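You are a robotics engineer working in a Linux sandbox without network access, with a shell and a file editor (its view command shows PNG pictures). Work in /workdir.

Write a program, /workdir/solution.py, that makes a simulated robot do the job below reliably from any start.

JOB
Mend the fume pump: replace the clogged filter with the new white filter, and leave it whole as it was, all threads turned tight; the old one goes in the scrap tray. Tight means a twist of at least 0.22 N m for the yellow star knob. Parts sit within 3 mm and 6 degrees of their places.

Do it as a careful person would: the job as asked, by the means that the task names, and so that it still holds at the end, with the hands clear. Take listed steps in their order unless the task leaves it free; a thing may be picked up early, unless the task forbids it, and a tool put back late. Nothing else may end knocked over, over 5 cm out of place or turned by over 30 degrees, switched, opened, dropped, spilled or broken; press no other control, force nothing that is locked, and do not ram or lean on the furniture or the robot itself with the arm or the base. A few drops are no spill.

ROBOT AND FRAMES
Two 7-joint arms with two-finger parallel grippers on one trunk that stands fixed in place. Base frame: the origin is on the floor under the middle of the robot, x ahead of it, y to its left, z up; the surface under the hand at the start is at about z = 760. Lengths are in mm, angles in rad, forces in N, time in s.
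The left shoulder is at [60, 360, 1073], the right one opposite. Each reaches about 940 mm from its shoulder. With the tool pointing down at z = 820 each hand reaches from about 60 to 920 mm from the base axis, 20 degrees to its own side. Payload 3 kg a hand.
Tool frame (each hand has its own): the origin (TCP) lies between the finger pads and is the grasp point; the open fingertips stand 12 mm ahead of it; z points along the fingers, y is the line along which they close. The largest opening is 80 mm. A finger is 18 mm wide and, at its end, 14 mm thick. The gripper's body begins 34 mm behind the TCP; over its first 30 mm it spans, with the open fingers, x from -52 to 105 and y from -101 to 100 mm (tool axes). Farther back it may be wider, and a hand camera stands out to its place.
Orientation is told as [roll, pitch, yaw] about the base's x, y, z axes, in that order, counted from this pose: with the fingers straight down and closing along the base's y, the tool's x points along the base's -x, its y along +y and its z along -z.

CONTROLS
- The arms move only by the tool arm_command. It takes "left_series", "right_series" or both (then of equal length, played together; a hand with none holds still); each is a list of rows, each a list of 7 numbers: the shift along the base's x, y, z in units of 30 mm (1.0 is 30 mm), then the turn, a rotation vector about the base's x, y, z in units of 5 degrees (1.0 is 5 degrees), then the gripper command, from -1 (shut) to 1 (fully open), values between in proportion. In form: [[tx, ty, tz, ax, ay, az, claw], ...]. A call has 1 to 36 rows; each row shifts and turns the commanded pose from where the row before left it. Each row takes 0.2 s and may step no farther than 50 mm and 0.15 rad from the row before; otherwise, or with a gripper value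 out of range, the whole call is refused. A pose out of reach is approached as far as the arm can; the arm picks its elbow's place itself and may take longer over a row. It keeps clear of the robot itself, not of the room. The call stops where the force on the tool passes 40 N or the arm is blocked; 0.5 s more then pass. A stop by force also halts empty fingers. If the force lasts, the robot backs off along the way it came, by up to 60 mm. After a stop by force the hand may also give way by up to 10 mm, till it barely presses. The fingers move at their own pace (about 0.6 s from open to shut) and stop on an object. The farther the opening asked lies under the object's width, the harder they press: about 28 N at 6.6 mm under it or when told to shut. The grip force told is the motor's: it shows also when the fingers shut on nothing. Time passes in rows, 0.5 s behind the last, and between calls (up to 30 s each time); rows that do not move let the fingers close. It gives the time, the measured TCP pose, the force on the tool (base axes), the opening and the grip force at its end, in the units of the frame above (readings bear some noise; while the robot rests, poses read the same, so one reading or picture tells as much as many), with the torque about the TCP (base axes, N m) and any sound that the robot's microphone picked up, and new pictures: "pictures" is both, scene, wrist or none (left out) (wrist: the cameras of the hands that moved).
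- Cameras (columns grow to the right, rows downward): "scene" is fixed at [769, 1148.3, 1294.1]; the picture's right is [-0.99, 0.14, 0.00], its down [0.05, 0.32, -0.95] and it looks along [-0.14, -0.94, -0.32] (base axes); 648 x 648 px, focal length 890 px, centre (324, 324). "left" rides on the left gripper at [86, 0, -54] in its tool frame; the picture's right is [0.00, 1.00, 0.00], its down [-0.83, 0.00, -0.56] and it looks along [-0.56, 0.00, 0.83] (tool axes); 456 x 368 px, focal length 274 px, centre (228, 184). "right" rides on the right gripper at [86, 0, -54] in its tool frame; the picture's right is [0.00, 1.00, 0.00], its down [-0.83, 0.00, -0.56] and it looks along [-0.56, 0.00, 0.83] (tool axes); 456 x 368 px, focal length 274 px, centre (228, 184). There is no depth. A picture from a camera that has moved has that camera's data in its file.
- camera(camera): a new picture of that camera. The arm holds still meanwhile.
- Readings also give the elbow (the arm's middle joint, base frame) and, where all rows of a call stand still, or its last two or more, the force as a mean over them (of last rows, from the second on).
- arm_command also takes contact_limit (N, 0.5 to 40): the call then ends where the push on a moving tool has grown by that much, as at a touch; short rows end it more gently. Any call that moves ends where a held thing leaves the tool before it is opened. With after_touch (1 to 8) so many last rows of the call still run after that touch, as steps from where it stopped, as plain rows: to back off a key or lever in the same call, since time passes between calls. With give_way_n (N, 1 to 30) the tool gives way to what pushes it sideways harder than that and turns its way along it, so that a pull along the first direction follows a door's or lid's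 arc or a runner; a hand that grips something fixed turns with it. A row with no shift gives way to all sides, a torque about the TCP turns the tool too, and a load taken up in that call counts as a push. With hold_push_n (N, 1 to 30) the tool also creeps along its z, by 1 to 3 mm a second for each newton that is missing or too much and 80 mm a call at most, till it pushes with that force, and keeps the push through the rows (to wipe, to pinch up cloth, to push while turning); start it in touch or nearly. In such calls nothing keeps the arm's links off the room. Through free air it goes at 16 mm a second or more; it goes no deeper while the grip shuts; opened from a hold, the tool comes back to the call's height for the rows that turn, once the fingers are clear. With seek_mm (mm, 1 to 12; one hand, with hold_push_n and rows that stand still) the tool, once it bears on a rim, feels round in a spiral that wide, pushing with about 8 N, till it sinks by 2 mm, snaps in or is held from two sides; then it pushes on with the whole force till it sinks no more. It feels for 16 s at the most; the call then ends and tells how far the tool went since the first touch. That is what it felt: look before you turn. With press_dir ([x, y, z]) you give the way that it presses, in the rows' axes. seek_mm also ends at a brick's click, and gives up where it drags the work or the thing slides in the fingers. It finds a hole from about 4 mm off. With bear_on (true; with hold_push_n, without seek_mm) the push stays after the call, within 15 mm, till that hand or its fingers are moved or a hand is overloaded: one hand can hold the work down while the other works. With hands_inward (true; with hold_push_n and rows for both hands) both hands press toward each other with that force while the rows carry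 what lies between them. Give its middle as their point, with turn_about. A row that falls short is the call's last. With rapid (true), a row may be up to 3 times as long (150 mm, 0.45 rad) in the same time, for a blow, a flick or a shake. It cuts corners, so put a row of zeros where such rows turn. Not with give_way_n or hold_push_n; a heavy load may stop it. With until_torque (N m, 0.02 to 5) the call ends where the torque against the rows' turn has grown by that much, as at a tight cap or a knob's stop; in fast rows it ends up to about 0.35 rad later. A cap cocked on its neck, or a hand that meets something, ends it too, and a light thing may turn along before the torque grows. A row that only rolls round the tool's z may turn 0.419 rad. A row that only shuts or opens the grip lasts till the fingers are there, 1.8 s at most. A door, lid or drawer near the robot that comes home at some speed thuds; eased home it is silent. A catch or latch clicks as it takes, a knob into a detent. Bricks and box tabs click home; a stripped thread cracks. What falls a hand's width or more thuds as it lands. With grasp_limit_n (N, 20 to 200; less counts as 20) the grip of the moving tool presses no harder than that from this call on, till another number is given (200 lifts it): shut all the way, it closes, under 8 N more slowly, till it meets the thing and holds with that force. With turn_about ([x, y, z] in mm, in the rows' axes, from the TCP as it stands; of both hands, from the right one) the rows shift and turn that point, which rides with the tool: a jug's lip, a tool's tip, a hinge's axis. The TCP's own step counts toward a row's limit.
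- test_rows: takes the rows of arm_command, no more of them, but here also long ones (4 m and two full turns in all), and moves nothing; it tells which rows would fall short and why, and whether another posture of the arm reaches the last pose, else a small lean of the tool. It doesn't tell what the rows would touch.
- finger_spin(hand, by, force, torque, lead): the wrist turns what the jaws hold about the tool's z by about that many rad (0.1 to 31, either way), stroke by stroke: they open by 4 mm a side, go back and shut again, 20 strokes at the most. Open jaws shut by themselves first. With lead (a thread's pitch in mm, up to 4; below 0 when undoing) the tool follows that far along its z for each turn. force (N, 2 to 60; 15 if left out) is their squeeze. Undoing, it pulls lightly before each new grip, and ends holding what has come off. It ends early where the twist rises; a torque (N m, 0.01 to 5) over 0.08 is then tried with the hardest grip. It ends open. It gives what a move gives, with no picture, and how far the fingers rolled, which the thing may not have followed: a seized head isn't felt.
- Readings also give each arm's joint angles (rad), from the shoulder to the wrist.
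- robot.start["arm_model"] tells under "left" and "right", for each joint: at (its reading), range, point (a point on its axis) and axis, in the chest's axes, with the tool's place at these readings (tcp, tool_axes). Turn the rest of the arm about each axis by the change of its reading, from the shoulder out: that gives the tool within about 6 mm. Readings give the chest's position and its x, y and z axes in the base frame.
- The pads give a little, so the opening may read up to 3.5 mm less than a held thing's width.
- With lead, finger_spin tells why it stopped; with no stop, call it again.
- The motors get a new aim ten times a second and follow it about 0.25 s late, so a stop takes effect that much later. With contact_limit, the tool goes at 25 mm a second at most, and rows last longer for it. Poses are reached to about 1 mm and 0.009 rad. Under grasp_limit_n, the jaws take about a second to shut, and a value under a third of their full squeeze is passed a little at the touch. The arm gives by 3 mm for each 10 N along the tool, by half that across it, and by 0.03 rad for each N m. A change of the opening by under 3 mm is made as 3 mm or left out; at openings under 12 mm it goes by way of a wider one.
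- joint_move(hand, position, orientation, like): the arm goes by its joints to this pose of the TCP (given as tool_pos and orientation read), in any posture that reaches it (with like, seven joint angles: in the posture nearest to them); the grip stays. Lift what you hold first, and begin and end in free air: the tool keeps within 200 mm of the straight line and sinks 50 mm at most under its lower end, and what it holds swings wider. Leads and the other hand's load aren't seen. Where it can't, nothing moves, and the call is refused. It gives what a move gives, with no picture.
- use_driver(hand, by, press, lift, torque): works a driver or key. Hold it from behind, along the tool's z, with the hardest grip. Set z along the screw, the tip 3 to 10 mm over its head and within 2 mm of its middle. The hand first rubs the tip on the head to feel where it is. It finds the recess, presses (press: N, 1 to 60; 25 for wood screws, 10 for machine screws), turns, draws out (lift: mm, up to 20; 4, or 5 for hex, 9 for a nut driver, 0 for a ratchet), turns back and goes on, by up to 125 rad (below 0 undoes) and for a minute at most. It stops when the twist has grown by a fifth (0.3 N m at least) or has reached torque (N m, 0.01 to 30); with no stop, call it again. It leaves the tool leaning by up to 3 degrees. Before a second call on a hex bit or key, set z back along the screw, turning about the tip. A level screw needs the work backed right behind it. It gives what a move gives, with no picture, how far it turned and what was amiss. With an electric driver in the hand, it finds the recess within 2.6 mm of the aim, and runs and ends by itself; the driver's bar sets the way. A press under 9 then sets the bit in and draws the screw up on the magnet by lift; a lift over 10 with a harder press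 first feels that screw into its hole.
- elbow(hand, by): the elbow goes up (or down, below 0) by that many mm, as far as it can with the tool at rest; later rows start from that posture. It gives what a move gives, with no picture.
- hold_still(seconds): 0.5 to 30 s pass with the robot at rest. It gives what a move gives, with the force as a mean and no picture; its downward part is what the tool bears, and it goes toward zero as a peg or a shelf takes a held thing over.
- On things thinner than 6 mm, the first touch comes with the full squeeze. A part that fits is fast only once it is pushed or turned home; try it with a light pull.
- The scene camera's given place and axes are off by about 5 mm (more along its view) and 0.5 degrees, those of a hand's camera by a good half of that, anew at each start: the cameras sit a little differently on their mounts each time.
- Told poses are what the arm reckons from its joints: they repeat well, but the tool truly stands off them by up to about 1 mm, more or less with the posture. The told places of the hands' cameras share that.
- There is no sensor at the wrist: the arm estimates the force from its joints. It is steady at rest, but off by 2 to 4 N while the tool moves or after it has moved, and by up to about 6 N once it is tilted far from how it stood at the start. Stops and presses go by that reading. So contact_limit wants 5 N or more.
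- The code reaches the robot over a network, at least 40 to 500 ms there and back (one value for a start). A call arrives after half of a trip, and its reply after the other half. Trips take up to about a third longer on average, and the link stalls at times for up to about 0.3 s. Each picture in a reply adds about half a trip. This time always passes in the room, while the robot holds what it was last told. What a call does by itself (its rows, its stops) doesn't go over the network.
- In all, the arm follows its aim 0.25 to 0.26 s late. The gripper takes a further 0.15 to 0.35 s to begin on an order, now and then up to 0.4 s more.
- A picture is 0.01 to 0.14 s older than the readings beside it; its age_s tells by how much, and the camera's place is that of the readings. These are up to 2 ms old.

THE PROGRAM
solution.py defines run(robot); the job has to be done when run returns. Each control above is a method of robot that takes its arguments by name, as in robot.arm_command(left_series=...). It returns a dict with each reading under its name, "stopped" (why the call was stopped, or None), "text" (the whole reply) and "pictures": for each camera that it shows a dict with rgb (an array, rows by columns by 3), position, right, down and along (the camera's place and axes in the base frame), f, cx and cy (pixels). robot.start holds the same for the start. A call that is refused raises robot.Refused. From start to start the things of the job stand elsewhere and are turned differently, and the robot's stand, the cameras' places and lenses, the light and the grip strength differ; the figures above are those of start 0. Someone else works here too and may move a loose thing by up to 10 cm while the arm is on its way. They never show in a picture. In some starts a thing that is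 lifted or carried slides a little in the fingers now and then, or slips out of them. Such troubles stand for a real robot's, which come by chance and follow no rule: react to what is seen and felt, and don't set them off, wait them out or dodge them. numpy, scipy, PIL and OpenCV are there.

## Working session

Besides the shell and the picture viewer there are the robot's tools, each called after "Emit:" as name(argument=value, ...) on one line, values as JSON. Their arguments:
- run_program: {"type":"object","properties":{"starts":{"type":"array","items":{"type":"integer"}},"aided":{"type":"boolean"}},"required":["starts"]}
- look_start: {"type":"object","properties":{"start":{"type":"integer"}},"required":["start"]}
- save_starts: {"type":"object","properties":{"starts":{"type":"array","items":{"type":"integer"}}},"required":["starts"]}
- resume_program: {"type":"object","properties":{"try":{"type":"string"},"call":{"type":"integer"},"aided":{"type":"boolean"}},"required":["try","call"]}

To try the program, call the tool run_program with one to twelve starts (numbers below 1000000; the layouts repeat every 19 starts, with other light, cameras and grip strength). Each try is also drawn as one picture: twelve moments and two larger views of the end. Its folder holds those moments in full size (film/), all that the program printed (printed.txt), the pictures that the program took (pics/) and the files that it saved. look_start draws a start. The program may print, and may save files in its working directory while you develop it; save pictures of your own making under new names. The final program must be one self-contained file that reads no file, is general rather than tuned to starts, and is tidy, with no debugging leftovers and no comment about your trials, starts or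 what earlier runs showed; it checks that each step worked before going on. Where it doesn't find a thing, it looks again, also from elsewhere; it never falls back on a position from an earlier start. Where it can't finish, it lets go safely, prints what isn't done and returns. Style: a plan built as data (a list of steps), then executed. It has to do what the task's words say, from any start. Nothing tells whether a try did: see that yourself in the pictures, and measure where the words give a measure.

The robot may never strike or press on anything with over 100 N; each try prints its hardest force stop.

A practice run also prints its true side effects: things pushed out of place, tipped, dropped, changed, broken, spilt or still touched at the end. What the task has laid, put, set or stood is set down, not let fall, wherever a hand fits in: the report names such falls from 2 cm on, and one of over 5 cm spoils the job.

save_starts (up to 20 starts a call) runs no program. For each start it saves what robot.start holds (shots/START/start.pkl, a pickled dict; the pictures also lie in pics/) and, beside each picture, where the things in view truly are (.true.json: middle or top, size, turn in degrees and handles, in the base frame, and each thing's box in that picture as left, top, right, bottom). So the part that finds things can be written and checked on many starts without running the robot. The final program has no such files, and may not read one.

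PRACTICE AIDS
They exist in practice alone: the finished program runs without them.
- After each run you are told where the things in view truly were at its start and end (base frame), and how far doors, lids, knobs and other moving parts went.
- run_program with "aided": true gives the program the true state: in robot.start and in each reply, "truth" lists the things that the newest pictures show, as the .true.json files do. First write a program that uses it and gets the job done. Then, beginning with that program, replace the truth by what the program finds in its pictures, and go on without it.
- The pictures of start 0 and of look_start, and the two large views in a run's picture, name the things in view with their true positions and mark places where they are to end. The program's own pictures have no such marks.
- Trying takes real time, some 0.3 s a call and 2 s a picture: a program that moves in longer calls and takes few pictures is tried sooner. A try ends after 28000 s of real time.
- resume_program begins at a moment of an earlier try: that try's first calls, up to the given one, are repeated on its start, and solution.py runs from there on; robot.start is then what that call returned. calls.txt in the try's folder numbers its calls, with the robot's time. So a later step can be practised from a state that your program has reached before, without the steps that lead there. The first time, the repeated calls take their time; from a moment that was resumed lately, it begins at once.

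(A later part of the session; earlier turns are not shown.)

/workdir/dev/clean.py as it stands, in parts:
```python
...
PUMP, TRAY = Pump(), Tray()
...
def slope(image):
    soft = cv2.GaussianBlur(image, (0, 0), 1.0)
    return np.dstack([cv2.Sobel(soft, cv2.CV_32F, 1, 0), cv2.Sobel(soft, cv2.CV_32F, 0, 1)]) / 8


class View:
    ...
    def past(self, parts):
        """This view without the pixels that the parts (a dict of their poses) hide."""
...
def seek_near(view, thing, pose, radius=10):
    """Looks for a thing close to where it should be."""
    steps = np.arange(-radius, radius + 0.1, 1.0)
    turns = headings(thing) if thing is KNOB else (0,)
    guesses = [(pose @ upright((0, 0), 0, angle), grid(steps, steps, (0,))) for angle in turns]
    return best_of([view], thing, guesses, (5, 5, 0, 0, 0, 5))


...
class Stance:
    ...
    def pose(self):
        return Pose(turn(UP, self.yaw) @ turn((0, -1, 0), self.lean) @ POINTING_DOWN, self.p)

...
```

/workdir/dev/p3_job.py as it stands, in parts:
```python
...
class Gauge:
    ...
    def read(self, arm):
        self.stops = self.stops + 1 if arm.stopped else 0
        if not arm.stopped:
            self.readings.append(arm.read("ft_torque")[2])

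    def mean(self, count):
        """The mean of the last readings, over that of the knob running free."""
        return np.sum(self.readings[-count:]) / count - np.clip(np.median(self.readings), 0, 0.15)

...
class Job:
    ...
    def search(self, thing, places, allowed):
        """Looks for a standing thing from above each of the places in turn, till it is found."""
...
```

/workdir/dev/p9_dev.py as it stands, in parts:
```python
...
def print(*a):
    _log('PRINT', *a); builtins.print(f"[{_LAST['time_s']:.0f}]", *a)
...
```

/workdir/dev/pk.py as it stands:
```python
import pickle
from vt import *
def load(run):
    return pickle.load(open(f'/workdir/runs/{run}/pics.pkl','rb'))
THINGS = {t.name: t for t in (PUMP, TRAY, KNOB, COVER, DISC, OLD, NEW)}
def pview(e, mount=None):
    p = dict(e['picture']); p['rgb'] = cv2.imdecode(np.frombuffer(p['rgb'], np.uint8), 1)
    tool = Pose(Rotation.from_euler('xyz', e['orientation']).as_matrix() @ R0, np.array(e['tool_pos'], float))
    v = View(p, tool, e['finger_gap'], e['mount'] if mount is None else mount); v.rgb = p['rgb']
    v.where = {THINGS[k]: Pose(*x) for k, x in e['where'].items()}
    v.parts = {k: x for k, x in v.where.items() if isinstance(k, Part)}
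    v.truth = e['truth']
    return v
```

View /workdir/tmp/z.png

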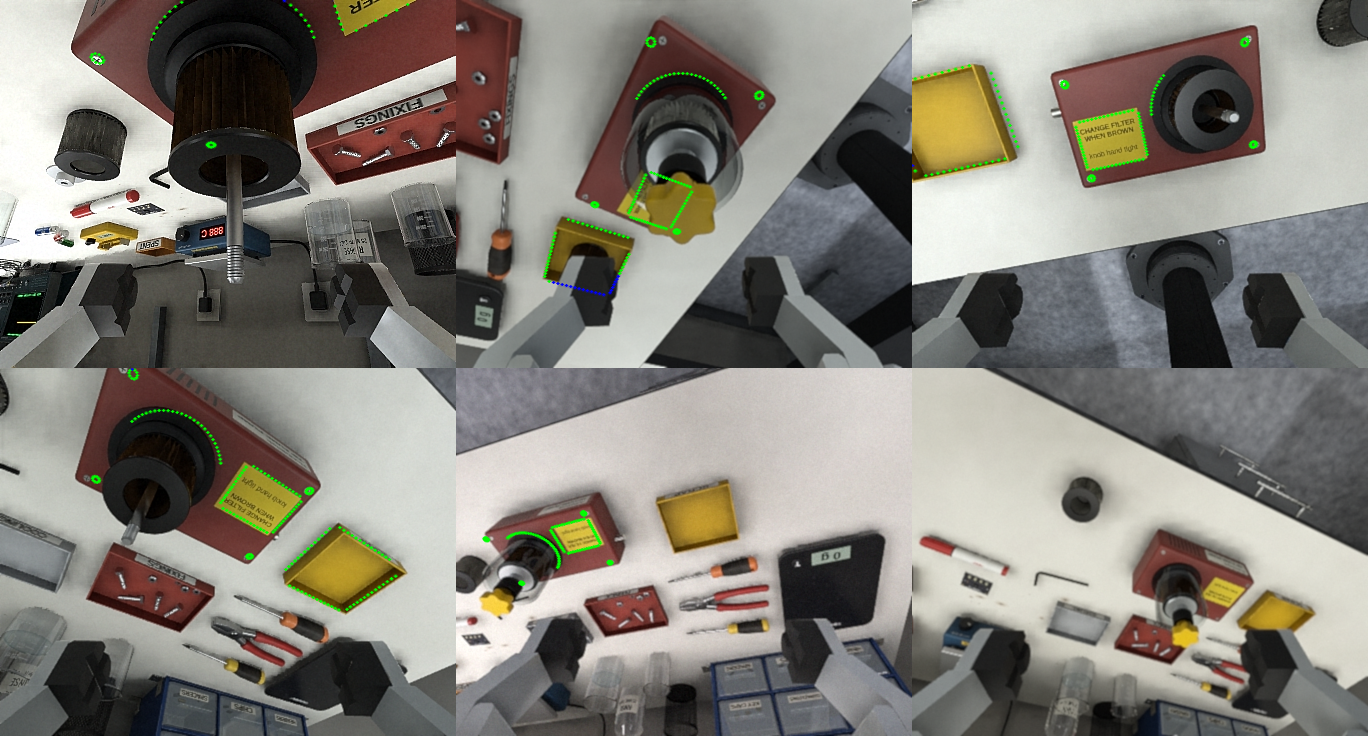

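```bash
cd /workdir/dev; cat vt.py | head -12; cat > t32.py <<'E'
from pk import *
import sys,glob,re
ks=(1.0,0.85,0.7)
res={k:[] for k in ks}; tags=[]
def tone(v,k):
    rgb=cv2.GaussianBlur(np.asarray(v.rgb,np.float32),(0,0),0.7)
    white = np.median(rgb[rgb.sum(2) >= np.percentile(rgb.sum(2), 85)], axis=0)
    rgb = rgb / np.clip(white / white.mean(), 0.88, 1.12) / max(white.mean(), 120)
    v.tones['not red']=rgb[...,1]-k*rgb[...,0]; v.slopes['not red']=slope(v.tones['not red'])
for pat in sys.argv[1:]:
  for d in sorted(glob.glob(f'/workdir/runs/{pat}*')):
    run=d.split('/')[-1]; P=load(run); L=open(d+'/log.txt').read().split('\n')
    for i,l in enumerate(L):
        m=re.search(r' pic (\d+)',l)
        if m and any('seek_near fume' in x for x in L[i+1:i+3] if x.split(']')[0]==l.split(']')[0]):
            v=pview(P[int(m[1])]); tags.append((run,m[1]))
            for k in ks:
                tone(v,k); pose,r=seek_near(v.past(v.parts),PUMP,v.where[PUMP],12)
                res[k].append((r,*(pose.p[:2] if pose else (0,0))))
base=np.array(res[1.0])
for k in ks:
    a=np.array(res[k]); ok=(base[:,0]>0.5)&(a[:,0]>0.5); d=(a-base)[ok,1:]
    print(k,len(a),np.percentile(a[:,0],[0,1,3,10,50,90]).round(2),'n<0.45',(a[:,0]<0.45).sum(),'shift mean',d.mean(0).round(2),'sd',d.std(0).round(2))
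E
OMP_NUM_THREADS=1 timeout 550 python3 t32.py 023 026
```

```text
import sys, time; sys.path.insert(0, '/workdir/dev')
import p1_vision as V
from p1_vision import *
from util import entries
from PIL import Image
np.set_printoptions(suppress=True,precision=2,linewidth=200)
R0 = np.diag([-1.0, 1.0, -1.0])
def mkview(c, r, mount=np.zeros(6)):
    tool = Pose(Rotation.from_euler('xyz', r[c + '_orientation']).as_matrix() @ R0, np.array(r[c + '_tool_pos'], float))
    v = View(r['pictures'][c], tool, r[c + '_finger_gap'], mount); v.rgb = np.asarray(r['pictures'][c]['rgb']); return v
def draw(view, items, scale=2, crop=None):
    im = cv2.resize(view.rgb.astype(np.uint8), None, fx=scale, fy=scale, interpolation=cv2.INTER_CUBIC if scale>=1 else cv2.INTER_AREA)
1.0 439 [0.19 0.37 0.44 0.55 0.7  0.77] n<0.45 19 shift mean [0. 0.] sd [0. 0.]
0.85 439 [0.18 0.39 0.43 0.54 0.72 0.79] n<0.45 17 shift mean [0.17 0.05] sd [0.16 0.13]
0.7 439 [0.18 0.28 0.42 0.51 0.66 0.72] n<0.45 24 shift mean [0.19 0.07] sd [0.37 0.26]
```

```bash
cd /workdir/dev; cat >> t32.py <<'E'
for i in np.argsort(base[:,0])[:22]: print(tags[i][0][-3:],tags[i][1],[round(float(res[k][i][0]),2) for k in ks],end='; ')
E
OMP_NUM_THREADS=1 timeout 550 python3 t32.py 023 024 025| cut -c1-1200; grep -h CAL ../runs/023_start306/log.txt
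```

```text
1.0 645 [0.21 0.43 0.47 0.56 0.7  0.77] n<0.45 11 shift mean [0. 0.] sd [0. 0.]
0.85 645 [0.25 0.4  0.48 0.56 0.73 0.79] n<0.45 13 shift mean [0.17 0.05] sd [0.16 0.13]
0.7 645 [0.18 0.38 0.43 0.55 0.66 0.73] n<0.45 23 shift mean [0.17 0.08] sd [0.34 0.25]
323 25 [0.21, 0.28, 0.31]; 300 44 [0.3, 0.29, 0.55]; 306 16 [0.33, 0.4, 0.41]; 306 18 [0.36, 0.4, 0.38]; 319 18 [0.41, 0.53, 0.53]; 305 2 [0.42, 0.53, 0.54]; 305 3 [0.43, 0.51, 0.46]; 309 3 [0.44, 0.49, 0.48]; 303 1 [0.44, 0.51, 0.49]; 306 19 [0.44, 0.54, 0.47]; 310 3 [0.45, 0.5, 0.54]; 320 20 [0.45, 0.48, 0.42]; 305 1 [0.45, 0.52, 0.57]; 303 3 [0.45, 0.54, 0.51]; 310 1 [0.46, 0.51, 0.56]; 303 2 [0.46, 0.59, 0.56]; 302 18 [0.46, 0.43, 0.43]; 309 2 [0.47, 0.6, 0.56]; 312 18 [0.47, 0.52, 0.57]; 302 16 [0.47, 0.49, 0.42]; 310 20 [0.48, 0.44, 0.43]; 307 3 [0.48, 0.54, 0.52]; 
[25.2 #9] CAL [-1.03, -0.08, 3.64, 0.09, -0.06, -0.13] [734.9 -29.8 760. ] 0.1 ['f', 'y', 'f', 'y', 'f', 'y'] 
[265.7 #106] CAL [3.28, -0.58, 6.26, 0.18, -0.2, -0.3] [736.1 -32.1 760. ] 0.5 ['f', 'c', 'f', 'c', 'f', 'c'] 
```

```bash
cd /workdir/dev; ls; cat build.sh; wc -l p*.py
```

```text
build.sh
clean.py
drift.py
e1.py
e10.py
e11.py
e2.py
e3.py
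e4.py
e5.py
e6.py
e7.py
e8.py
e9.py
ed.py
lg.sh
lib0.py
margins.py
mock.py
mont.py
old
p1_old.py
p1_vision.py
p2_motion.py
p2_v1.py
p3_job.py
p3_v1.py
p9_dev.py
pk.py
run0.py
sh.py
sh2.py
t1.py
t10.py
t11.py
t12.py
t13.py
t14.py
t15.py
t16.py
t17.py
t18.py
t19.py
t2.py
t20.py
t21.py
t22.py
t23.py
t24.py
t25.py
t26.py
t27.py
t28.py
t29.py
t3.py
t30.py
t31.py
t32.py
t4.py
t5.py
t6.py
t7.py
t8.py
t9.py
util.py
vt.py
#!/bin/sh
cd /workdir/dev
cat p1_vision.py p2_motion.py p3_job.py > clean.py
if [ "$1" = clean ]; then cp clean.py ../solution.py; else cat clean.py p9_dev.py $1 > ../solution.py; fi
python3 -c "import ast;ast.parse(open('/workdir/solution.py').read())" && wc -l ../solution.py
   534 p1_old.py
   566 p1_vision.py
   249 p2_motion.py
   146 p2_v1.py
   661 p3_job.py
   489 p3_v1.py
    69 p9_dev.py
    13 pk.py
  2727 total
```

```bash
cd /workdir/dev; cat p1_vision.py
```

```text
"""Mend the fume pump: swap the clogged filter for the new one and close the pump again.

Lengths are in mm, angles in degrees, forces in N and torques in N m.  Every thing is found
in the hand cameras by fitting its outline to the picture.  The job is the list PLAN at the end.
"""
import copy
from collections import namedtuple
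from dataclasses import dataclass, replace

import cv2
import numpy as np
from scipy.ndimage import map_coordinates
from scipy.optimize import least_squares
from scipy.spatial.transform import Rotation

BENCH = 760.0
UP = np.array([0.0, 0.0, 1.0])


# ---------------------------------------------------------------- geometry

def turn(axis, degrees):
    return Rotation.from_rotvec(degrees * np.asarray(axis, float), degrees=True).as_matrix()


def unit(v):
    return v / np.maximum(np.linalg.norm(v, axis=-1, keepdims=True), 1e-9)


def wrap(angle, period=360.0):
    return (angle + period / 2) % period - period / 2


def direction(v):
    return np.degrees(np.arctan2(v[1], v[0]))


def at_height(xy, z):
    return np.array([xy[0], xy[1], z], float)


def apart(a, b):
    """The distance of two places as seen from above."""
    return np.linalg.norm(np.asarray(a)[..., :2] - np.asarray(b)[..., :2], axis=-1)


def grid(*axes):
    return np.stack(np.meshgrid(*axes, indexing="ij"), -1).reshape(-1, len(axes)).astype(float)


@dataclass
class Pose:
    """A frame: R holds its axes as columns, p is its origin."""
    R: np.ndarray
    p: np.ndarray

    def __matmul__(self, other):
        return Pose(self.R @ other.R, self.R @ other.p + self.p)

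    def inverse(self):
        return Pose(self.R.T, -self.R.T @ self.p)

    def place(self, points):
        return np.asarray(points, float) @ self.R.T + self.p

    def local(self, points):
        return (np.asarray(points, float) - self.p) @ self.R

    def shifted(self, by):
        return Pose(self.R, self.p + by)

    def halfway(self, other):
        half_turn = Rotation.from_rotvec(Rotation.from_matrix(other.R @ self.R.T).as_rotvec() / 2)
        return Pose(half_turn.as_matrix() @ self.R, (self.p + other.p) / 2)

    @property
    def tilt(self):
        return np.degrees(np.arccos(np.clip(self.R[2, 2], -1, 1)))

    @property
    def upside_down(self):
        return self.tilt > 120

    @property
    def heading(self):
        return direction(self.R[:, 0])


def upright(xy, z, heading=0.0):
    return Pose(turn(UP, heading), at_height(xy, z))


# ---------------------------------------------------------------- the things

# Points on a thing's edges.  The sign is 1 where its tone falls outwards, 0 where it may also rise.
Edges = namedtuple("Edges", "points tangents outward sign")


def joined(pieces):
    return Edges(*map(np.concatenate, zip(*pieces)))


def only(edges, keep):
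    return Edges(*(column[keep] for column in edges))


def circle(radius, height, count, centre=(0, 0), sign=1):
    phi = np.linspace(0, 2 * np.pi, count, endpoint=False)
    outward = np.stack([np.cos(phi), np.sin(phi), 0 * phi], 1)
    return Edges(at_height(centre, height) + radius * outward, np.cross(UP, outward), outward, np.full(count, sign))


def rectangle(x0, x1, y0, y1, height, count=14):
    corners = np.array([(x0, y0, height), (x1, y0, height), (x1, y1, height), (x0, y1, height)], float)
    sides = np.roll(corners, -1, 0) - corners
    points = corners[:, None] + np.linspace(0.08, 0.92, count)[:, None] * sides[:, None]
    tangents = np.repeat(unit(sides), count, 0)
    return Edges(points.reshape(-1, 3), tangents, np.cross(tangents, UP), np.ones(4 * count))


def lowest(thing, pose):
    return pose.place(thing.solid)[:, 2].min()


class Pump:
    """Its frame lies on the bench under the stud, with y along the housing."""
    name, tone, height, radius = "fume pump", "not red", 151.0, 55.0
    top, pitch = 55.7, 1.0
    mark, slant = (0, 10, top), 20.0   # the point to watch past a held part, and the slant to watch it at
    core = (("yellow", grid((-12, -28, 4), (78, 56, 99), (top,))),
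            ("red", np.r_[grid((20, 38), (55, 75, 95), (top,)), grid((-42, 42), (-34, 34), (top,))]))
    solid = np.r_[grid(np.linspace(-52, 52, 11), np.linspace(-55, 129, 19), (top,)), circle(40, 66, 24).points]
    stud = grid((0,), (0,), np.linspace(66, height, 10))

    def outline(self, eye):
        """The label, the four screws and the near side of the base ring."""
        screws = [circle(2.6, self.top, 10, xy) for xy in grid((-42, 42), (-45, 105))]
        ring = circle(38.9, self.top, 80)
        near = np.sum((eye - ring.points) * ring.outward, 1) > 5
        return joined([rectangle(-34.3, 9.9, 49.6, 105.9, self.top), only(ring, near), *screws])


class Tray:
    name, tone, height, radius = "scrap tray", "yellow", 19.0, 60.0
    floor, inside = 2.0, (25.0, 33.0, 33.0)
    mark, slant = (0, 0, 0), 14.0
    core = (("yellow", grid((0, -32, -16, 16, 32), (0, -40, -20, 20, 40), (height,))),)
    rim, foot = rectangle(-46, 46, -53.5, 53.5, height), rectangle(-46, 46, -53.5, 53.5, 0)
    solid = rim.points

    def outline(self, eye):
        """The foot of the walls that face the eye, and the rim of the others."""
        near = np.sum((eye - self.rim.points) * self.rim.outward, 1) > 0
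        return joined([only(self.rim, ~near), only(self.foot, near)])


@dataclass(frozen=True)
class Drum:
    """A piece of a part: a cylinder about the part's axis, or a six-lobed star."""
    radius: float
    low: float
    high: float
    lobe: float = 0.0
    glass: bool = False

    def reach(self, points):
        return self.radius + self.lobe * np.cos(6 * np.arctan2(points[..., 1], points[..., 0]))

    def contains(self, points, margin):
        return (np.hypot(points[..., 0], points[..., 1]) < self.reach(points) - margin) \
            & (points[..., 2] > self.low + margin) & (points[..., 2] < self.high - margin)

    def rim(self, count):
        radial = circle(1, 0, count).points
        return self.reach(radial)[:, None] * radial

    def outline(self, eye):
        rim = self.rim(60 if self.lobe else 40)
        tangents = unit(np.roll(rim, -1, 0) - np.roll(rim, 1, 0))
        outward = np.cross(tangents, UP)
        facing = np.sum((eye - rim) * outward, 1)
        pieces = []
        for height, end in ((self.low, -1), (self.high, 1)):
            side_seen, end_seen = facing > 0, end * (eye[2] - height) > 0
            edges = Edges(rim + height * UP, tangents, outward + end * UP, 1 - (side_seen & end_seen | self.glass))
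            pieces.append(only(edges, (side_seen | end_seen) & (end < 0 or not self.glass)))
        heights = np.arange(self.low + 2, self.high - 1.5, 3.5)[:, None]
        for i in np.flatnonzero(facing * np.roll(facing, -1) < 0):
            j = (i + 1) % len(rim)
            flank = rim[i] + (rim[j] - rim[i]) * facing[i] / (facing[i] - facing[j])
            pieces.append(Edges(flank + heights * UP, UP + 0 * heights, outward[i] + 0 * heights,
                                np.full(len(heights), 1 - self.glass)))
        return joined(pieces)


@dataclass(frozen=True, eq=False)
class Part:
    """A part of the stack on the stud.  Its frame lies at its foot.

    It is held by its second drum, and by its first when it lies upside down.
    """
    name: str
    tone: str            # the picture channel in which it stands out
    drums: tuple
    bore: float          # radius of the hole through it
    seat: float          # height of its foot over the bench when it sits on the pump
    tilts: tuple         # at which it can come to rest
    grip_height: float   # of the tool point over its foot
    grip_width: float
    leans: tuple         # of the tool, in order of preference
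    foot_grip: float     # how far the fingertips pass its foot when it lies upside down

    @property
    def height(self):
        return self.drums[-1].high

    @property
    def radius(self):
        return max(drum.radius + drum.lobe for drum in self.drums)

    @property
    def core(self):
        drum = self.drums[1]
        heights = np.linspace(drum.high, drum.low, 5)[[1, 3]]
        return ((self.tone, np.concatenate([circle(0.7 * (drum.radius - drum.lobe), z, 6).points for z in heights])),)

    @property
    def solid(self):
        return np.concatenate([drum.rim(24) + z * UP for drum in self.drums
                               for z in np.linspace(drum.low, drum.high, 2 + int(drum.high - drum.low) // 15)])

    def width(self, by_foot):
        return 2 * self.drums[0].radius if by_foot else self.grip_width

    def opening(self, by_foot=False):
        return min(self.width(by_foot) + 20, 80)

    def rests(self, level, tilts=None, step=12):
        """The poses over the origin in which it can lie on a level."""
        poses = [Pose(turn(UP, heading) @ turn((1, 0, 0), tilt), np.zeros(3)) for tilt in tilts or self.tilts
                 for heading in (range(0, 360, step) if tilt % 180 else headings(self))]
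        return [pose.shifted((level - lowest(self, pose)) * UP) for pose in poses]

    def blocks(self, points, margin):
        return np.any([drum.contains(points, margin) for drum in self.drums if not drum.glass], 0)

    def outline(self, eye):
        edges = joined([drum.outline(eye) for drum in self.drums])
        rays = unit(eye - edges.points)[:, None] * np.arange(0.7, 50, 0.7)[:, None]
        hidden = self.blocks(edges.points[:, None] + rays, 0.2).any(1) \
            | self.blocks(edges.points + (0.5, 0.5, 0) * edges.outward, -0.1)
        on_itself = self.blocks((edges.points + 0.5 * edges.outward)[:, None] - rays, 0).any(1)
        edges = edges._replace(sign=edges.sign * ~on_itself * (self.tone != "metal"))
        edges = only(edges, ~hidden & ((edges.sign > 0) | (self.tone != "yellow")))
        if self.bore and not -5 < eye[2] < self.height + 5:
            end = np.clip(eye[2], self.drums[1].low * self.drums[0].glass, self.height)
            return joined([edges, circle(self.bore, end, 16, sign=int(self.tone == "metal"))])
        return edges


PUMP, TRAY = Pump(), Tray()
KNOB = Part("yellow star knob", "yellow", (Drum(8.3, 0, 11), Drum(15.3, 11, 21.4, lobe=2.2)), bore=0, seat=141,
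            tilts=(0, 58, 90, 180), grip_height=17, grip_width=32, leans=(0, 15), foot_grip=8)
COVER = Part("clear cover", "dark", (Drum(35.3, 0, 65, glass=True), Drum(13.4, 63.8, 80.5)), bore=3.8, seat=60,
             tilts=(0, 90, 147, 180), grip_height=81, grip_width=27, leans=(0, 15), foot_grip=20)
DISC = Part("clamp disc", "metal", (Drum(21.6, 0, 3), Drum(9.25, 3, 13.7)), bore=3.85, seat=110,
            tilts=(0, 180), grip_height=16.5, grip_width=18, leans=(0, 15), foot_grip=5)
OLD = Part("clogged filter", "dark", (Drum(25.7, 0, 2.5), Drum(25, 2.5, 40.8), Drum(25.7, 40.8, 43.3)), bore=13.7,
           seat=66, tilts=(0, 90), grip_height=47, grip_width=51, leans=(30,), foot_grip=12)
NEW = replace(OLD, name="white filter")


# ---------------------------------------------------------------- pictures

EDGE_FLOOR = {"yellow": 0.06, "not red": 0.025, "dark": 0.01, "metal": 0.01}


def sample(image, uv):
    """Bilinear values of a one-channel image at pixel places (..., 2)."""
    return map_coordinates(image, [uv[..., 1] - 0.5, uv[..., 0] - 0.5], order=1, mode="nearest")


def pick(image, uv):
    """Nearest values of an image at pixel places; places outside get those of the border."""
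    rows, columns = image.shape[:2]
    return image[np.clip(uv[..., 1], 0, rows - 1).astype(int), np.clip(uv[..., 0], 0, columns - 1).astype(int)]


def slope(image):
    soft = cv2.GaussianBlur(image, (0, 0), 1.0)
    return np.dstack([cv2.Sobel(soft, cv2.CV_32F, 1, 0), cv2.Sobel(soft, cv2.CV_32F, 0, 1)]) / 8


class View:
    """One picture of a hand camera, with the tool's pose at that moment.

    The mount holds three shifts and three turns by which the camera stands off its told pose.
    """

    def __init__(self, picture, tool, gap, mount):
        self.focal, self.centre = float(picture["f"]), np.array([picture["cx"], picture["cy"]], float)
        axes = np.column_stack([picture[key] for key in ("right", "down", "along")]).astype(float)
        self.told = Pose(Rotation.from_matrix(axes).as_matrix(), np.array(picture["position"], float))
        self.tool, self.eye = tool, self.mounted(mount)
        self.split_colours(cv2.GaussianBlur(np.asarray(picture["rgb"], np.float32), (0, 0), 0.7))
        self.clear = np.pad(np.ones(np.subtract(self.grey.shape, 4), np.uint8), 2)
        for side in (-1, 1):
            for xs, ys, zs in (((-10, 10), (-1, 16), (-7.5, 13)), ((-12, 12), (4, 17), (-10, -4)),
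                               ((-12, 12), (6, 28), (-36, -9))):
                self.blank(tool.place(grid(xs, side * (gap / 2 + np.array(ys)), zs)))

    def split_colours(self, rgb):
        """Makes channels that tell the things apart whatever the light and the colour cast."""
        white = np.median(rgb[rgb.sum(2) >= np.percentile(rgb.sum(2), 85)], axis=0)
        rgb = rgb / np.clip(white / white.mean(), 0.88, 1.12) / max(white.mean(), 120)
        r, g, b = np.moveaxis(rgb, 2, 0)
        total, self.grey = r + g + b + 0.12, rgb.mean(2)
        yellow = np.clip(3 * (np.minimum(r, 1.3 * g) - b - np.maximum(r - 1.6 * g, 0)) / total, 0, 1)
        self.tones = {"yellow": yellow, "not red": g - r, "dark": -np.sqrt(self.grey + 0.05), "metal": -self.grey}
        self.slopes = {name: slope(tone) for name, tone in self.tones.items()}
        self.colours = {"yellow": yellow > 0.35, "red": r - 1.15 * np.maximum(g, b) > 0.04 * total,
                        "dark": self.grey < 0.7, "metal": (rgb.std(2) < 0.03 * total) & (self.grey > 0.12)}

    def mounted(self, mount):
        return self.told @ Pose(Rotation.from_rotvec(mount[3:], degrees=True).as_matrix(), mount[:3])

    def blank(self, points):
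        cv2.fillConvexPoly(self.clear, cv2.convexHull(self.project(points).astype(np.int32)), 0)

    def past(self, parts):
        """This view without the pixels that the parts (a dict of their poses) hide."""
        view = copy.copy(self)
        view.clear = self.clear.copy()
        for part, pose in parts.items():
            for drum in part.drums:
                if not drum.glass:
                    rims = [circle(drum.radius + drum.lobe + 1.5, z, 16).points for z in (drum.low, drum.high)]
                    view.blank(pose.place(np.concatenate(rims)))
        return view

    def project(self, points, eye=None):
        seen = (eye or self.eye).local(points)
        return self.centre + self.focal * seen[..., :2] / np.maximum(seen[..., 2:], 1.0)

    def on_level(self, uv, z):
        """The places at height z that these pixels show."""
        rays = np.c_[(uv - self.centre) / self.focal, np.ones(len(uv))] @ self.eye.R.T
        return self.eye.p + rays * (z - self.eye.p[2]) / np.minimum(rays[:, 2:], -1e-3)

    def outline(self, thing, pose):
        """A thing's edges in the picture: their points in its frame, pixels, outward normals and signs."""
        edges = thing.outline(pose.local(self.eye.p))
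        uv, ahead, outside = (self.project(pose.place(edges.points + 0.1 * step))
                              for step in (0, edges.tangents, edges.outward))
        normal = unit(ahead - uv)[:, ::-1] * (1, -1)
        normal[np.sum(normal * (outside - uv), 1) < 0] *= -1
        return edges.points, uv, normal, edges.sign

    def match(self, thing, pose, reach):
        """Pairs a thing's outline with the picture's edges within so many pixels.

        Gives the paired points, their pixels, normals and weights, and the share of the outline that fits.
        """
        points, uv, normal, sign = self.outline(thing, pose)
        offsets = np.arange(-reach - 1, reach + 1.01, 0.5)
        profile = sample(self.tones[thing.tone], uv[:, None] + offsets[:, None] * normal[:, None])
        fall = profile[:, :-2] - profile[:, 2:]
        fall = np.where(sign[:, None] > 0, fall, np.abs(fall))
        before, here, after, offsets = fall[:, :-2], fall[:, 1:-1], fall[:, 2:], offsets[2:-2]
        peak = (here >= before) & (here > after) & (here > EDGE_FLOOR[thing.tone])
        edge = np.arange(len(uv)), np.argmax(peak * np.sqrt(np.abs(here)) * np.exp(-(offsets / reach) ** 2), 1)
        offset = offsets[edge[1]] + 0.25 * (before - after)[edge] / np.minimum(before - 2 * here + after, -1e-6)[edge]
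        weight = (0.6 + 0.4 * sign) * pick(self.clear, uv)
        found = peak[edge] & (weight > 0)
        share = weight[found & (np.abs(offset) < 1.1)].sum() / max(weight.sum(), 0.3 * len(uv))
        return (points[found], (uv + offset[:, None] * normal)[found], normal[found], weight[found]), share

    def misses(self, pairs, pose, eye=None):
        points, uv, normal, weight = pairs
        return weight * np.sum((self.project(pose.place(points), eye) - uv) * normal, 1)


# ---------------------------------------------------------------- finding things

NO_SHIFT = np.zeros((1, 3))


def solve(misses, unknowns):
    """Least squares in which far misses (pixels) count little and each unknown is held near 0 +- 1."""
    def residuals(x):
        miss = misses(x)
        return np.r_[np.sign(miss) * np.sqrt(0.5 * np.log1p((miss / 0.6) ** 2)), x]

    return least_squares(residuals, unknowns, max_nfev=20).x


def fit(views, thing, start, spread, axes):
    """Fits a thing's outline; spread tells how far it may shift along and turn about the axes."""
    pivot, unknowns, pose = start.place(0.8 * thing.height * UP), np.zeros(6), start

    def posed(unknowns):
        change = unknowns * spread
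        R = Rotation.from_rotvec(axes @ change[3:], degrees=True).as_matrix()
        return Pose(R @ start.R, R @ (start.p - pivot) + pivot + axes @ change[:3])

    for reach in (5, 3, 2):
        pairs = {view: view.match(thing, pose, reach)[0] for view in views}
        unknowns = solve(lambda x: np.concatenate([view.misses(pairs[view], posed(x)) for view in views]), unknowns)
        pose = posed(unknowns)
    return pose


def coloured(view, thing, pose, shifts):
    """Those shifts of a pose at which the picture has the thing's colours."""
    for colour, points in thing.core:
        uv = view.project(pose.place(points) + shifts[:, None])
        shown = pick(view.clear, uv) > 0
        shifts = shifts[(pick(view.colours[colour], uv) & shown).sum(1) > 0.75 * np.maximum(shown.sum(1), 2)]
    return shifts


def rate(view, thing, pose, shifts):
    """How well the picture's edges show the thing at each shift of a pose, from 0 to 1."""
    points, _, normal, sign = view.outline(thing, pose.shifted(shifts.mean(0)))
    uv = view.project(pose.place(points) + shifts[:, None])
    slopes = pick(view.slopes[thing.tone], uv)
    fall = -np.sum(slopes * normal, 2)
    fall = np.where(sign > 0, np.maximum(fall, 0), np.abs(fall))
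    merit = fall / (fall + EDGE_FLOOR[thing.tone]) * (fall / (np.linalg.norm(slopes, axis=2) + 1e-6)) ** 4
    weight = (0.6 + 0.4 * sign) * pick(view.clear, uv)
    return np.sum(merit * weight, 1) / np.maximum(weight.sum(1), 0.3 * len(points))


def best(finds):
    return max(finds, key=lambda find: find[1])


def best_of(views, thing, guesses, spread, axes=np.eye(3)):
    """The best fitting pose near any of the guesses (pairs of a pose and its shifts), and its rating."""
    rated = []
    for pose, shifts in guesses:
        for view in views:
            shifts = coloured(view, thing, pose, shifts)
        tiles = np.round(shifts / 60)
        for tile in np.unique(tiles, axis=0):
            some = shifts[(tiles == tile).all(1)]
            ratings = sum(rate(view, thing, pose, some) for view in views)
            rated.append((ratings.max(), pose.shifted(some[ratings.argmax()])))
    fits = [(None, 0.0)]
    for _, guess in sorted(rated, key=lambda pair: -pair[0])[:4 * len(views)]:
        pose = fit(views, thing, guess, spread, axes)
        rating = np.mean([(view.match(thing, pose, 2)[1], *rate(view, thing, pose, NO_SHIFT)) for view in views])
        fits.append((pose, rating - 0.05 * max(BENCH - 2.5 - lowest(thing, pose), 0)))
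    return best(fits)


def headings(thing):
    """The headings at which a standing thing looks different."""
    return {PUMP: range(0, 360, 4), TRAY: range(0, 180, 6), KNOB: range(0, 60, 12)}.get(thing, (0,))


def seek_near(view, thing, pose, radius=10):
    """Looks for a thing close to where it should be."""
    steps = np.arange(-radius, radius + 0.1, 1.0)
    turns = headings(thing) if thing is KNOB else (0,)
    guesses = [(pose @ upright((0, 0), 0, angle), grid(steps, steps, (0,))) for angle in turns]
    return best_of([view], thing, guesses, (5, 5, 0, 0, 0, 5))


def seek_wide(views, thing, rests, allowed):
    """Looks for a thing at rest in any of the ways given (poses over the origin), wherever it is allowed.

    One view takes the height and the tilt from the rest; more views measure them.
    """
    view, (colour, points) = views[0], thing.core[0]
    patches = view.colours[colour].astype(np.uint8)
    pixels = 2 * np.argwhere((patches * view.clear)[::2, ::2])[:, ::-1] + 0.5
    guesses = []
    for rest in rests:
        anchor = rest.place(points[0])
        shifts = view.on_level(pixels, anchor[2]) - anchor
        guesses.append((rest, shifts[allowed(rest.p + shifts) & (apart(anchor + shifts, view.eye.p) < 550)]))
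    return best_of(views, thing, guesses, (8, 8, 3, 4, 4, 8) if len(views) > 1 else (8, 8, 0, 0, 0, 8))


def seek_fallen(views, part, place, pump, others):
    """Looks round a place for a part that lies on the bench or the pump, is perched on something or leans on it.

    It is not to be mistaken for any of the others, and counts as leaning only if that fits plainly better.
    """
    def near(centre, radius):
        return lambda places: apart(places, centre) < radius

    past = [view.past(others) for view in views]
    pose, rating = best([seek_wide(past, part, part.rests(BENCH), near(place, 200)),
                         seek_wide(past, part, part.rests(BENCH + PUMP.top), near(pump.place((0, 37, 0)), 110))])
    finds = [(pose, rating)]
    if rating < 0.72:
        levels = BENCH + np.arange(15, PUMP.height + 2, 4)
        perched = [rest for level in levels for rest in part.rests(level, (0, 20), 45)]
        finds.append(seek_wide(views, part, perched, lambda places: near(place, 70)(places) | near(pump.p, 25)(places)))
    if 0.3 < rating < 0.72:
        leaning = part.rests(BENCH, range(15, max(part.tilts), 15))
        other, fits = seek_wide(past, part, leaning, near(pose.p, part.height + 15))
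        finds.append((other, fits - 0.15))
    pose, rating = best(finds)
    on_pump = pose is not None and apart(pose.p, pump.p) < 60 and lowest(part, pose) > BENCH + PUMP.top - 3
    return pose, rating + 0.06 * on_pump   # less of an outline shows against the pump's dark ring


def seek_held(view, part, expected):
    """Looks for a part between the fingers.  It counts as slid or tipped only if that fits plainly better."""
    closing, axis = view.tool.R[:, 1], expected.R[:, 2]
    axes = np.column_stack([np.cross(closing, axis), closing, axis])
    spin, drops = 5 * (part is KNOB), np.arange(-14, 2.1, 0.8)
    firm = best_of([view], part, [(expected, NO_SHIFT)], (0.7, 0.3, 0.1, 0.2, 0.3, spin), axes)
    slid = best_of([view], part, [(expected, drops[:, None] * axis)], (0.5, 0.3, 1, 0.2, 0.3, spin), axes)
    shifts = grid(np.arange(-8, 8.1, 0.8), (0,), drops) @ axes.T
    guesses = [(Pose(turn(closing, tip), view.tool.p) @ expected.shifted(-view.tool.p), shifts)
               for tip in range(-36, 37, 3)]
    tipped = best_of([view], part, guesses, (2, 0.3, 1, 0.3, 2, spin), axes)
    return (firm, slid, tipped)[np.argmax([firm[1], slid[1] - 0.05, tipped[1] - 0.13])]


def calibrate(sightings):
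    """The camera's mount and the pump's pose that agree best with sightings (view, thing, pose) from several sides.

    A thing other than the pump is the topmost part on the stud, which shares the pump's axis.
    """
    rough = {thing: pose for _, thing, pose in sightings}
    origin = np.r_[np.zeros(6), rough[PUMP].p[:2], [pose.heading for pose in rough.values()]]
    spread = np.r_[3, 3, 3, 0.35, 0.35, 0.35, np.full(2 + len(rough), 20)]
    pairs = [view.match(thing, pose @ upright((0, 0), 0, 60 * round((rough[thing].heading - pose.heading) / 60)), 2)[0]
             for view, thing, pose in sightings]

    def solution(unknowns):
        x = origin + spread * unknowns
        return x[:6], {thing: upright(x[6:8], rough[thing].p[2], heading) for thing, heading in zip(rough, x[8:])}

    def misses(unknowns):
        mount, poses = solution(unknowns)
        return np.concatenate([view.misses(some, poses[thing], view.mounted(mount))
                               for (view, thing, _), some in zip(sightings, pairs)])

    unknowns = least_squares(lambda x: np.r_[misses(x), x], 0 * spread).x
    for reach in (3, 2):
        mount, poses = solution(solve(misses, unknowns))
        for view, _, _ in sightings:
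            view.eye = view.mounted(mount)
        pairs = [view.match(thing, poses[thing], reach)[0] for view, thing, _ in sightings]
    mount, poses = solution(solve(misses, unknowns))
    return mount, poses[PUMP]


def free_bench(view):
    """Rows of x, y and room: free places on the bench, each with its distance to the nearest thing or edge."""
    step, size = 5.0, 200
    steps = step * (np.arange(size) - size / 2)
    places = grid(steps, steps, (0,)) + at_height(view.eye.p, BENCH)
    even = cv2.GaussianBlur(view.grey, (0, 0), 1.0)
    bare = (even > 0.55) & (np.linalg.norm(slope(even), axis=2) < 0.012) & ~view.colours["yellow"]
    bare = pick(bare * view.clear, view.project(places)).reshape(size, size)
    _, labels, sizes, _ = cv2.connectedComponentsWithStats(bare.astype(np.uint8), connectivity=4)
    bench = labels == 1 + sizes[1:, cv2.CC_STAT_AREA].argmax()
    room = step * cv2.distanceTransform(bench.astype(np.uint8), cv2.DIST_L2, 5).ravel()
    return np.c_[places[:, :2], room][room > 12]
```

```bash
cd /workdir/dev; cat p2_motion.py
```

```text
# ---------------------------------------------------------------- the arms

class Trouble(Exception):
    """Something has gone wrong that is worth another try."""


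POINTING_DOWN = np.diag([-1.0, 1.0, -1.0])
CAMERA = np.array([86.0, 0.0, -54.0])
HAND_BODY = np.array([(-52, -101, -200), (105, 101, -34)])
FINGERTIP = 12.0
SHOULDER_SPAN, ARM_SPAN, WRIST_SPAN = 88.0, 711.0, 207.0
USUAL_POSTURE = [0.0, -0.4, 0.0, 2.3, 0.0, 1.2, 0.2]


def righting_lean(in_hand):
    """The lean at which a part with this pose in the tool's frame stands upright."""
    return np.degrees(np.arctan2(-in_hand.R[0, 2], -in_hand.R[2, 2]))


def bearable(lean, z):
    """The lean nearest to the given one at which the hand's body clears the bench, its tool point at height z."""
    sides, depth = np.abs(HAND_BODY[:, 0]), -HAND_BODY[1, 2]
    drop = np.maximum((BENCH + 8 - z) / np.hypot(sides, depth), -1)
    back, forth = np.degrees(np.arccos(drop) - np.arctan2(sides, depth))
    return np.clip(lean, -min(back, 55), min(forth, 48))


@dataclass
class Stance:
    """How the tool stands: its point, its yaw, and its lean about the line along which it closes."""
    p: np.ndarray
    yaw: float
    lean: float

    @property
    def pose(self):
        return Pose(turn(UP, self.yaw) @ turn((0, -1, 0), self.lean) @ POINTING_DOWN, self.p)

    @property
    def underside(self):
        """Points along the lower edges of the hand's body."""
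        return self.pose.place(grid(HAND_BODY[:, 0], np.linspace(*HAND_BODY[:, 1], 9), HAND_BODY[1:, 2]))

    def tips_over(self, z):
        """This stance, raised so far that no corner of a fingertip is under height z."""
        return self.raised(max(z - self.pose.place(grid((-9, 9), (0,), (FINGERTIP,)))[:, 2].min(), 0))

    def backed_off(self, by):
        return replace(self, p=self.pose.place(-by * UP))

    def raised(self, by):
        return replace(self, p=self.p + by * UP)

    def at_least(self, z):
        return self.raised(max(z - self.p[2], 0))

    def towards(self, goal, step):
        """Stances on the straight way to a goal, one for each row."""
        count = max(1, int(np.ceil(max(np.linalg.norm(goal.p - self.p) / step,
                                       np.hypot(goal.yaw - self.yaw, goal.lean - self.lean) / 7.5))))
        return [Stance(*row) for row in zip(*(np.linspace(a, b, count + 1)[1:] for a, b in
                                              ((self.p, goal.p), (self.yaw, goal.yaw), (self.lean, goal.lean))))]

    def clearance(self, points, box):
        """How near a box in the tool's frame comes to any of the points when it goes down to this stance."""
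        local = np.concatenate([self.raised(z).pose.local(points) for z in (0, 15, 30, 45, 60)])
        return np.linalg.norm(local - np.clip(local, *box), axis=1).min(initial=np.inf)


class Arm:
    def __init__(self, robot, side):
        self.robot, self.side, self.readings = robot, side, robot.start
        self.sense = 1 if side == "right" else -1
        self.shoulder = np.array([60.0, -360.0 * self.sense, 1073.0])
        self.home = Stance(np.array([430.0, -480.0 * self.sense, 1090.0]), 0.0, 0.0)
        self.aim = self.tool   # the commanded pose, from which the next row counts, as well as it can be told
        self.opening = 80.0
        self.back = 900.0      # the x beyond which the hand does not go, to keep clear of the back of the bench
        self.mount = np.zeros(6)
        self.held = None       # the part between the fingers
        self.in_hand = None    # its pose in the tool's frame
        self.by_foot = False   # whether it was taken upside down

    def read(self, name):
        return np.array(self.readings[f"{self.side}_{name}"], float)

    @property
    def tool(self):
        return Pose(Rotation.from_euler("xyz", self.read("orientation")).as_matrix() @ POINTING_DOWN,
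                    self.read("tool_pos"))

    @property
    def stance(self):
        """The stance aimed at; the wrist joint tells which whole turn the yaw is in."""
        _, closing, along = self.aim.R.T
        yaw, lean = np.degrees(np.arctan2((-closing[0], along @ np.cross(closing, UP)), (closing[1], -along[2])))
        rough = self.bearing(self.aim.p) + self.sense * (12 - np.degrees(self.read("joint angles")[6]))
        return Stance(self.aim.p, rough + wrap(yaw - rough), lean)

    @property
    def load(self):
        """The pose of the held part."""
        return self.tool @ self.in_hand

    @property
    def foot(self):
        """The height of the held part's lowest point."""
        return lowest(self.held, self.load)

    def bearing(self, place):
        return direction(place - self.shoulder)

    def yaws(self, place):
        """The yaws that the wrist allows over a place, in rising order."""
        return np.sort(self.bearing(place) + self.sense * np.arange(-70, 171, 10))

    def within_reach(self, stance):
        """The stance itself if the arm can and may take it, else the nearest one towards the shoulder."""
        beyond = max(stance.p[0], stance.backed_off(WRIST_SPAN).p[0], self.back) - self.back
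        stance = replace(stance, p=stance.p - (beyond, 0, 0))
        wrist = stance.backed_off(WRIST_SPAN).p - self.shoulder
        excess = np.hypot(*wrist[:2]) - SHOULDER_SPAN - np.sqrt(ARM_SPAN ** 2 - wrist[2] ** 2)
        return replace(stance, p=stance.p - max(excess, 0) * unit(at_height(wrist, 0)))

    def reaches(self, *stances):
        return all(apart(self.within_reach(stance).p, stance.p) < 0.01 for stance in stances)

    def watching(self, place, z, yaw=None, lean=0.0, slant=24.0):
        """A stance at height z whose camera sees a place at that slant, or the nearest one in reach."""
        stance = Stance(at_height(place, z), self.bearing(place) if yaw is None else yaw, lean)
        camera = stance.pose.place(CAMERA)
        ahead = (camera[2] - place[2]) * np.tan(np.radians(slant)) * turn(UP, stance.yaw)[:, 0]
        return self.within_reach(replace(stance, p=stance.p + at_height(place - camera - ahead, 0)))

    def carrying(self, place, yaw):
        """The stance in which the held part rests at a place, as upright as the hand can bring it there."""
        neck = self.held.drums[1].low * UP
        stance = Stance(place + neck, yaw, bearable(righting_lean(self.in_hand), place[2] + self.held.grip_height))
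        stance.p -= stance.pose.R @ self.in_hand.place(neck)
        return stance.raised(place[2] - lowest(self.held, stance.pose @ self.in_hand))

    def command(self, control, **arguments):
        try:
            self.readings = getattr(self.robot, control)(**arguments)
        except self.robot.Refused as refusal:
            raise Trouble(f"the robot refused a move ({refusal})") from refusal

    @property
    def wound_up(self):
        """Whether the shoulder's joints have turned so far against each other that they may reach their ends."""
        return abs(self.read("joint angles")[2]) > 1.2

    def unwind(self):
        self.command("joint_move", hand=self.side, position=self.read("tool_pos").tolist(),
                     orientation=self.read("orientation").tolist(), like=USUAL_POSTURE)
        self.aim = self.tool

    def send(self, poses, pictures="none", **options):
        """Makes one call that goes through the poses, one a row."""
        start, goal = self.aim, poses[-1]
        claw = self.opening / 40 - 1
        rows = [[*(b.p - a.p) / 30, *Rotation.from_matrix(b.R @ a.R.T).as_rotvec(degrees=True) / 5, claw]
                for a, b in zip([start, *poses], poses)]
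        self.command("arm_command", **{f"{self.side}_series": np.array(rows).tolist()}, pictures=pictures, **options)
        if self.stopped and "contact_limit" in options:
            way = unit(goal.p - start.p)
            goal = Pose(goal.R, start.p + way * (way @ (self.tool.p - start.p)))
        elif self.stopped or options.keys() & {"give_way_n", "hold_push_n"}:
            goal = self.tool
        self.aim = goal.halfway(self.tool) if np.linalg.norm(goal.p - self.tool.p) < 5 else self.tool
        if self.has_lost_hold():
            raise Trouble(f"the {self.held.name} has slipped out of the fingers")

    @property
    def stopped(self):
        return self.readings["stopped"]

    def has_lost_hold(self):
        return self.held is not None and (self.read("finger_gap") < self.held.width(self.by_foot) - 7
                                          or "left the tool" in (self.stopped or ""))

    def play(self, stances, **options):
        """Goes through the stances, one a row, unless the robot stops on the way."""
        for first in range(0, len(stances), 36):
            self.send([stance.pose for stance in stances[first:first + 36]], **options)
            if self.stopped:
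                break

    def move(self, *goals):
        """Goes through free air by way of the goals."""
        path = [self.stance]
        for goal in goals:
            path += path[-1].towards(goal, 35 if self.held else 40) + [goal]
        path = [self.within_reach(stance) for stance in path[1:-1]]
        self.play(path)
        if self.stopped or np.linalg.norm(self.tool.p - path[-1].p) > 6:
            raise Trouble(f"the {self.side} hand did not get through")

    def feel(self, z, below=0.0, force=7.0, step=4.0):
        """Goes slowly to height z and so far below it, but only up to a firm touch.  Tells whether it got to z."""
        sense = np.sign(z - below - self.aim.p[2])
        for _ in range(5):
            start, before = self.stance, self.tool.p[2]
            self.play(start.towards(start.raised(z - below - start.p[2]), step), contact_limit=force)
            if sense * (z - self.tool.p[2]) < 2.5:
                return True
            if sense * (self.tool.p[2] - before) < 1.5:
                break
        return False

    def twist(self, by, start=None, rate=23.0, **options):
        """Turns about the upright through the tool point, so far a row.  Gives the angle that it got round."""
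        start = start or self.stance
        start, rate = (replace(start, lean=0.0), rate) if abs(start.lean) < 1.5 else (start, min(rate, 7.5))
        angles = np.linspace(0, by, 1 + int(np.ceil(abs(by) / rate)))[1:]
        self.play(self.stance.towards(start, 20) + [replace(start, yaw=start.yaw + angle) for angle in angles],
                  **options)
        return self.stance.yaw - start.yaw

    def settle(self, pictures="none"):
        self.send([self.aim], pictures)

    def jaws(self, opening):
        self.opening = min(opening, 80.0)
        self.settle()
        if self.stopped:   # a stop halts the fingers too
            self.settle()

    def grip(self, part, pose, by_foot=False):
        """Shuts the jaws on a part, which they square up and centre."""
        self.jaws(0)
        if abs(self.read("finger_gap") - part.width(by_foot)) > 5:
            self.jaws(self.read("finger_gap") + 16)
            raise Trouble(f"the fingers did not get hold of the {part.name}")
        local = self.tool.inverse() @ pose
        axis = local.R[:, 2]
        R = Rotation.from_rotvec(np.cross(axis, unit(axis * (1, 0, 1)))).as_matrix()
        self.in_hand = Pose(R @ local.R, (R @ local.p) * (1, 0, 1))
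        self.held, self.by_foot = part, by_foot

    def let_go(self):
        width, self.held = self.held.width(self.by_foot), None
        self.jaws(width + 16)

    def look(self):
        self.settle(pictures="wrist")
        return View(self.readings["pictures"][self.side], self.tool, self.read("finger_gap"), self.mount)
```

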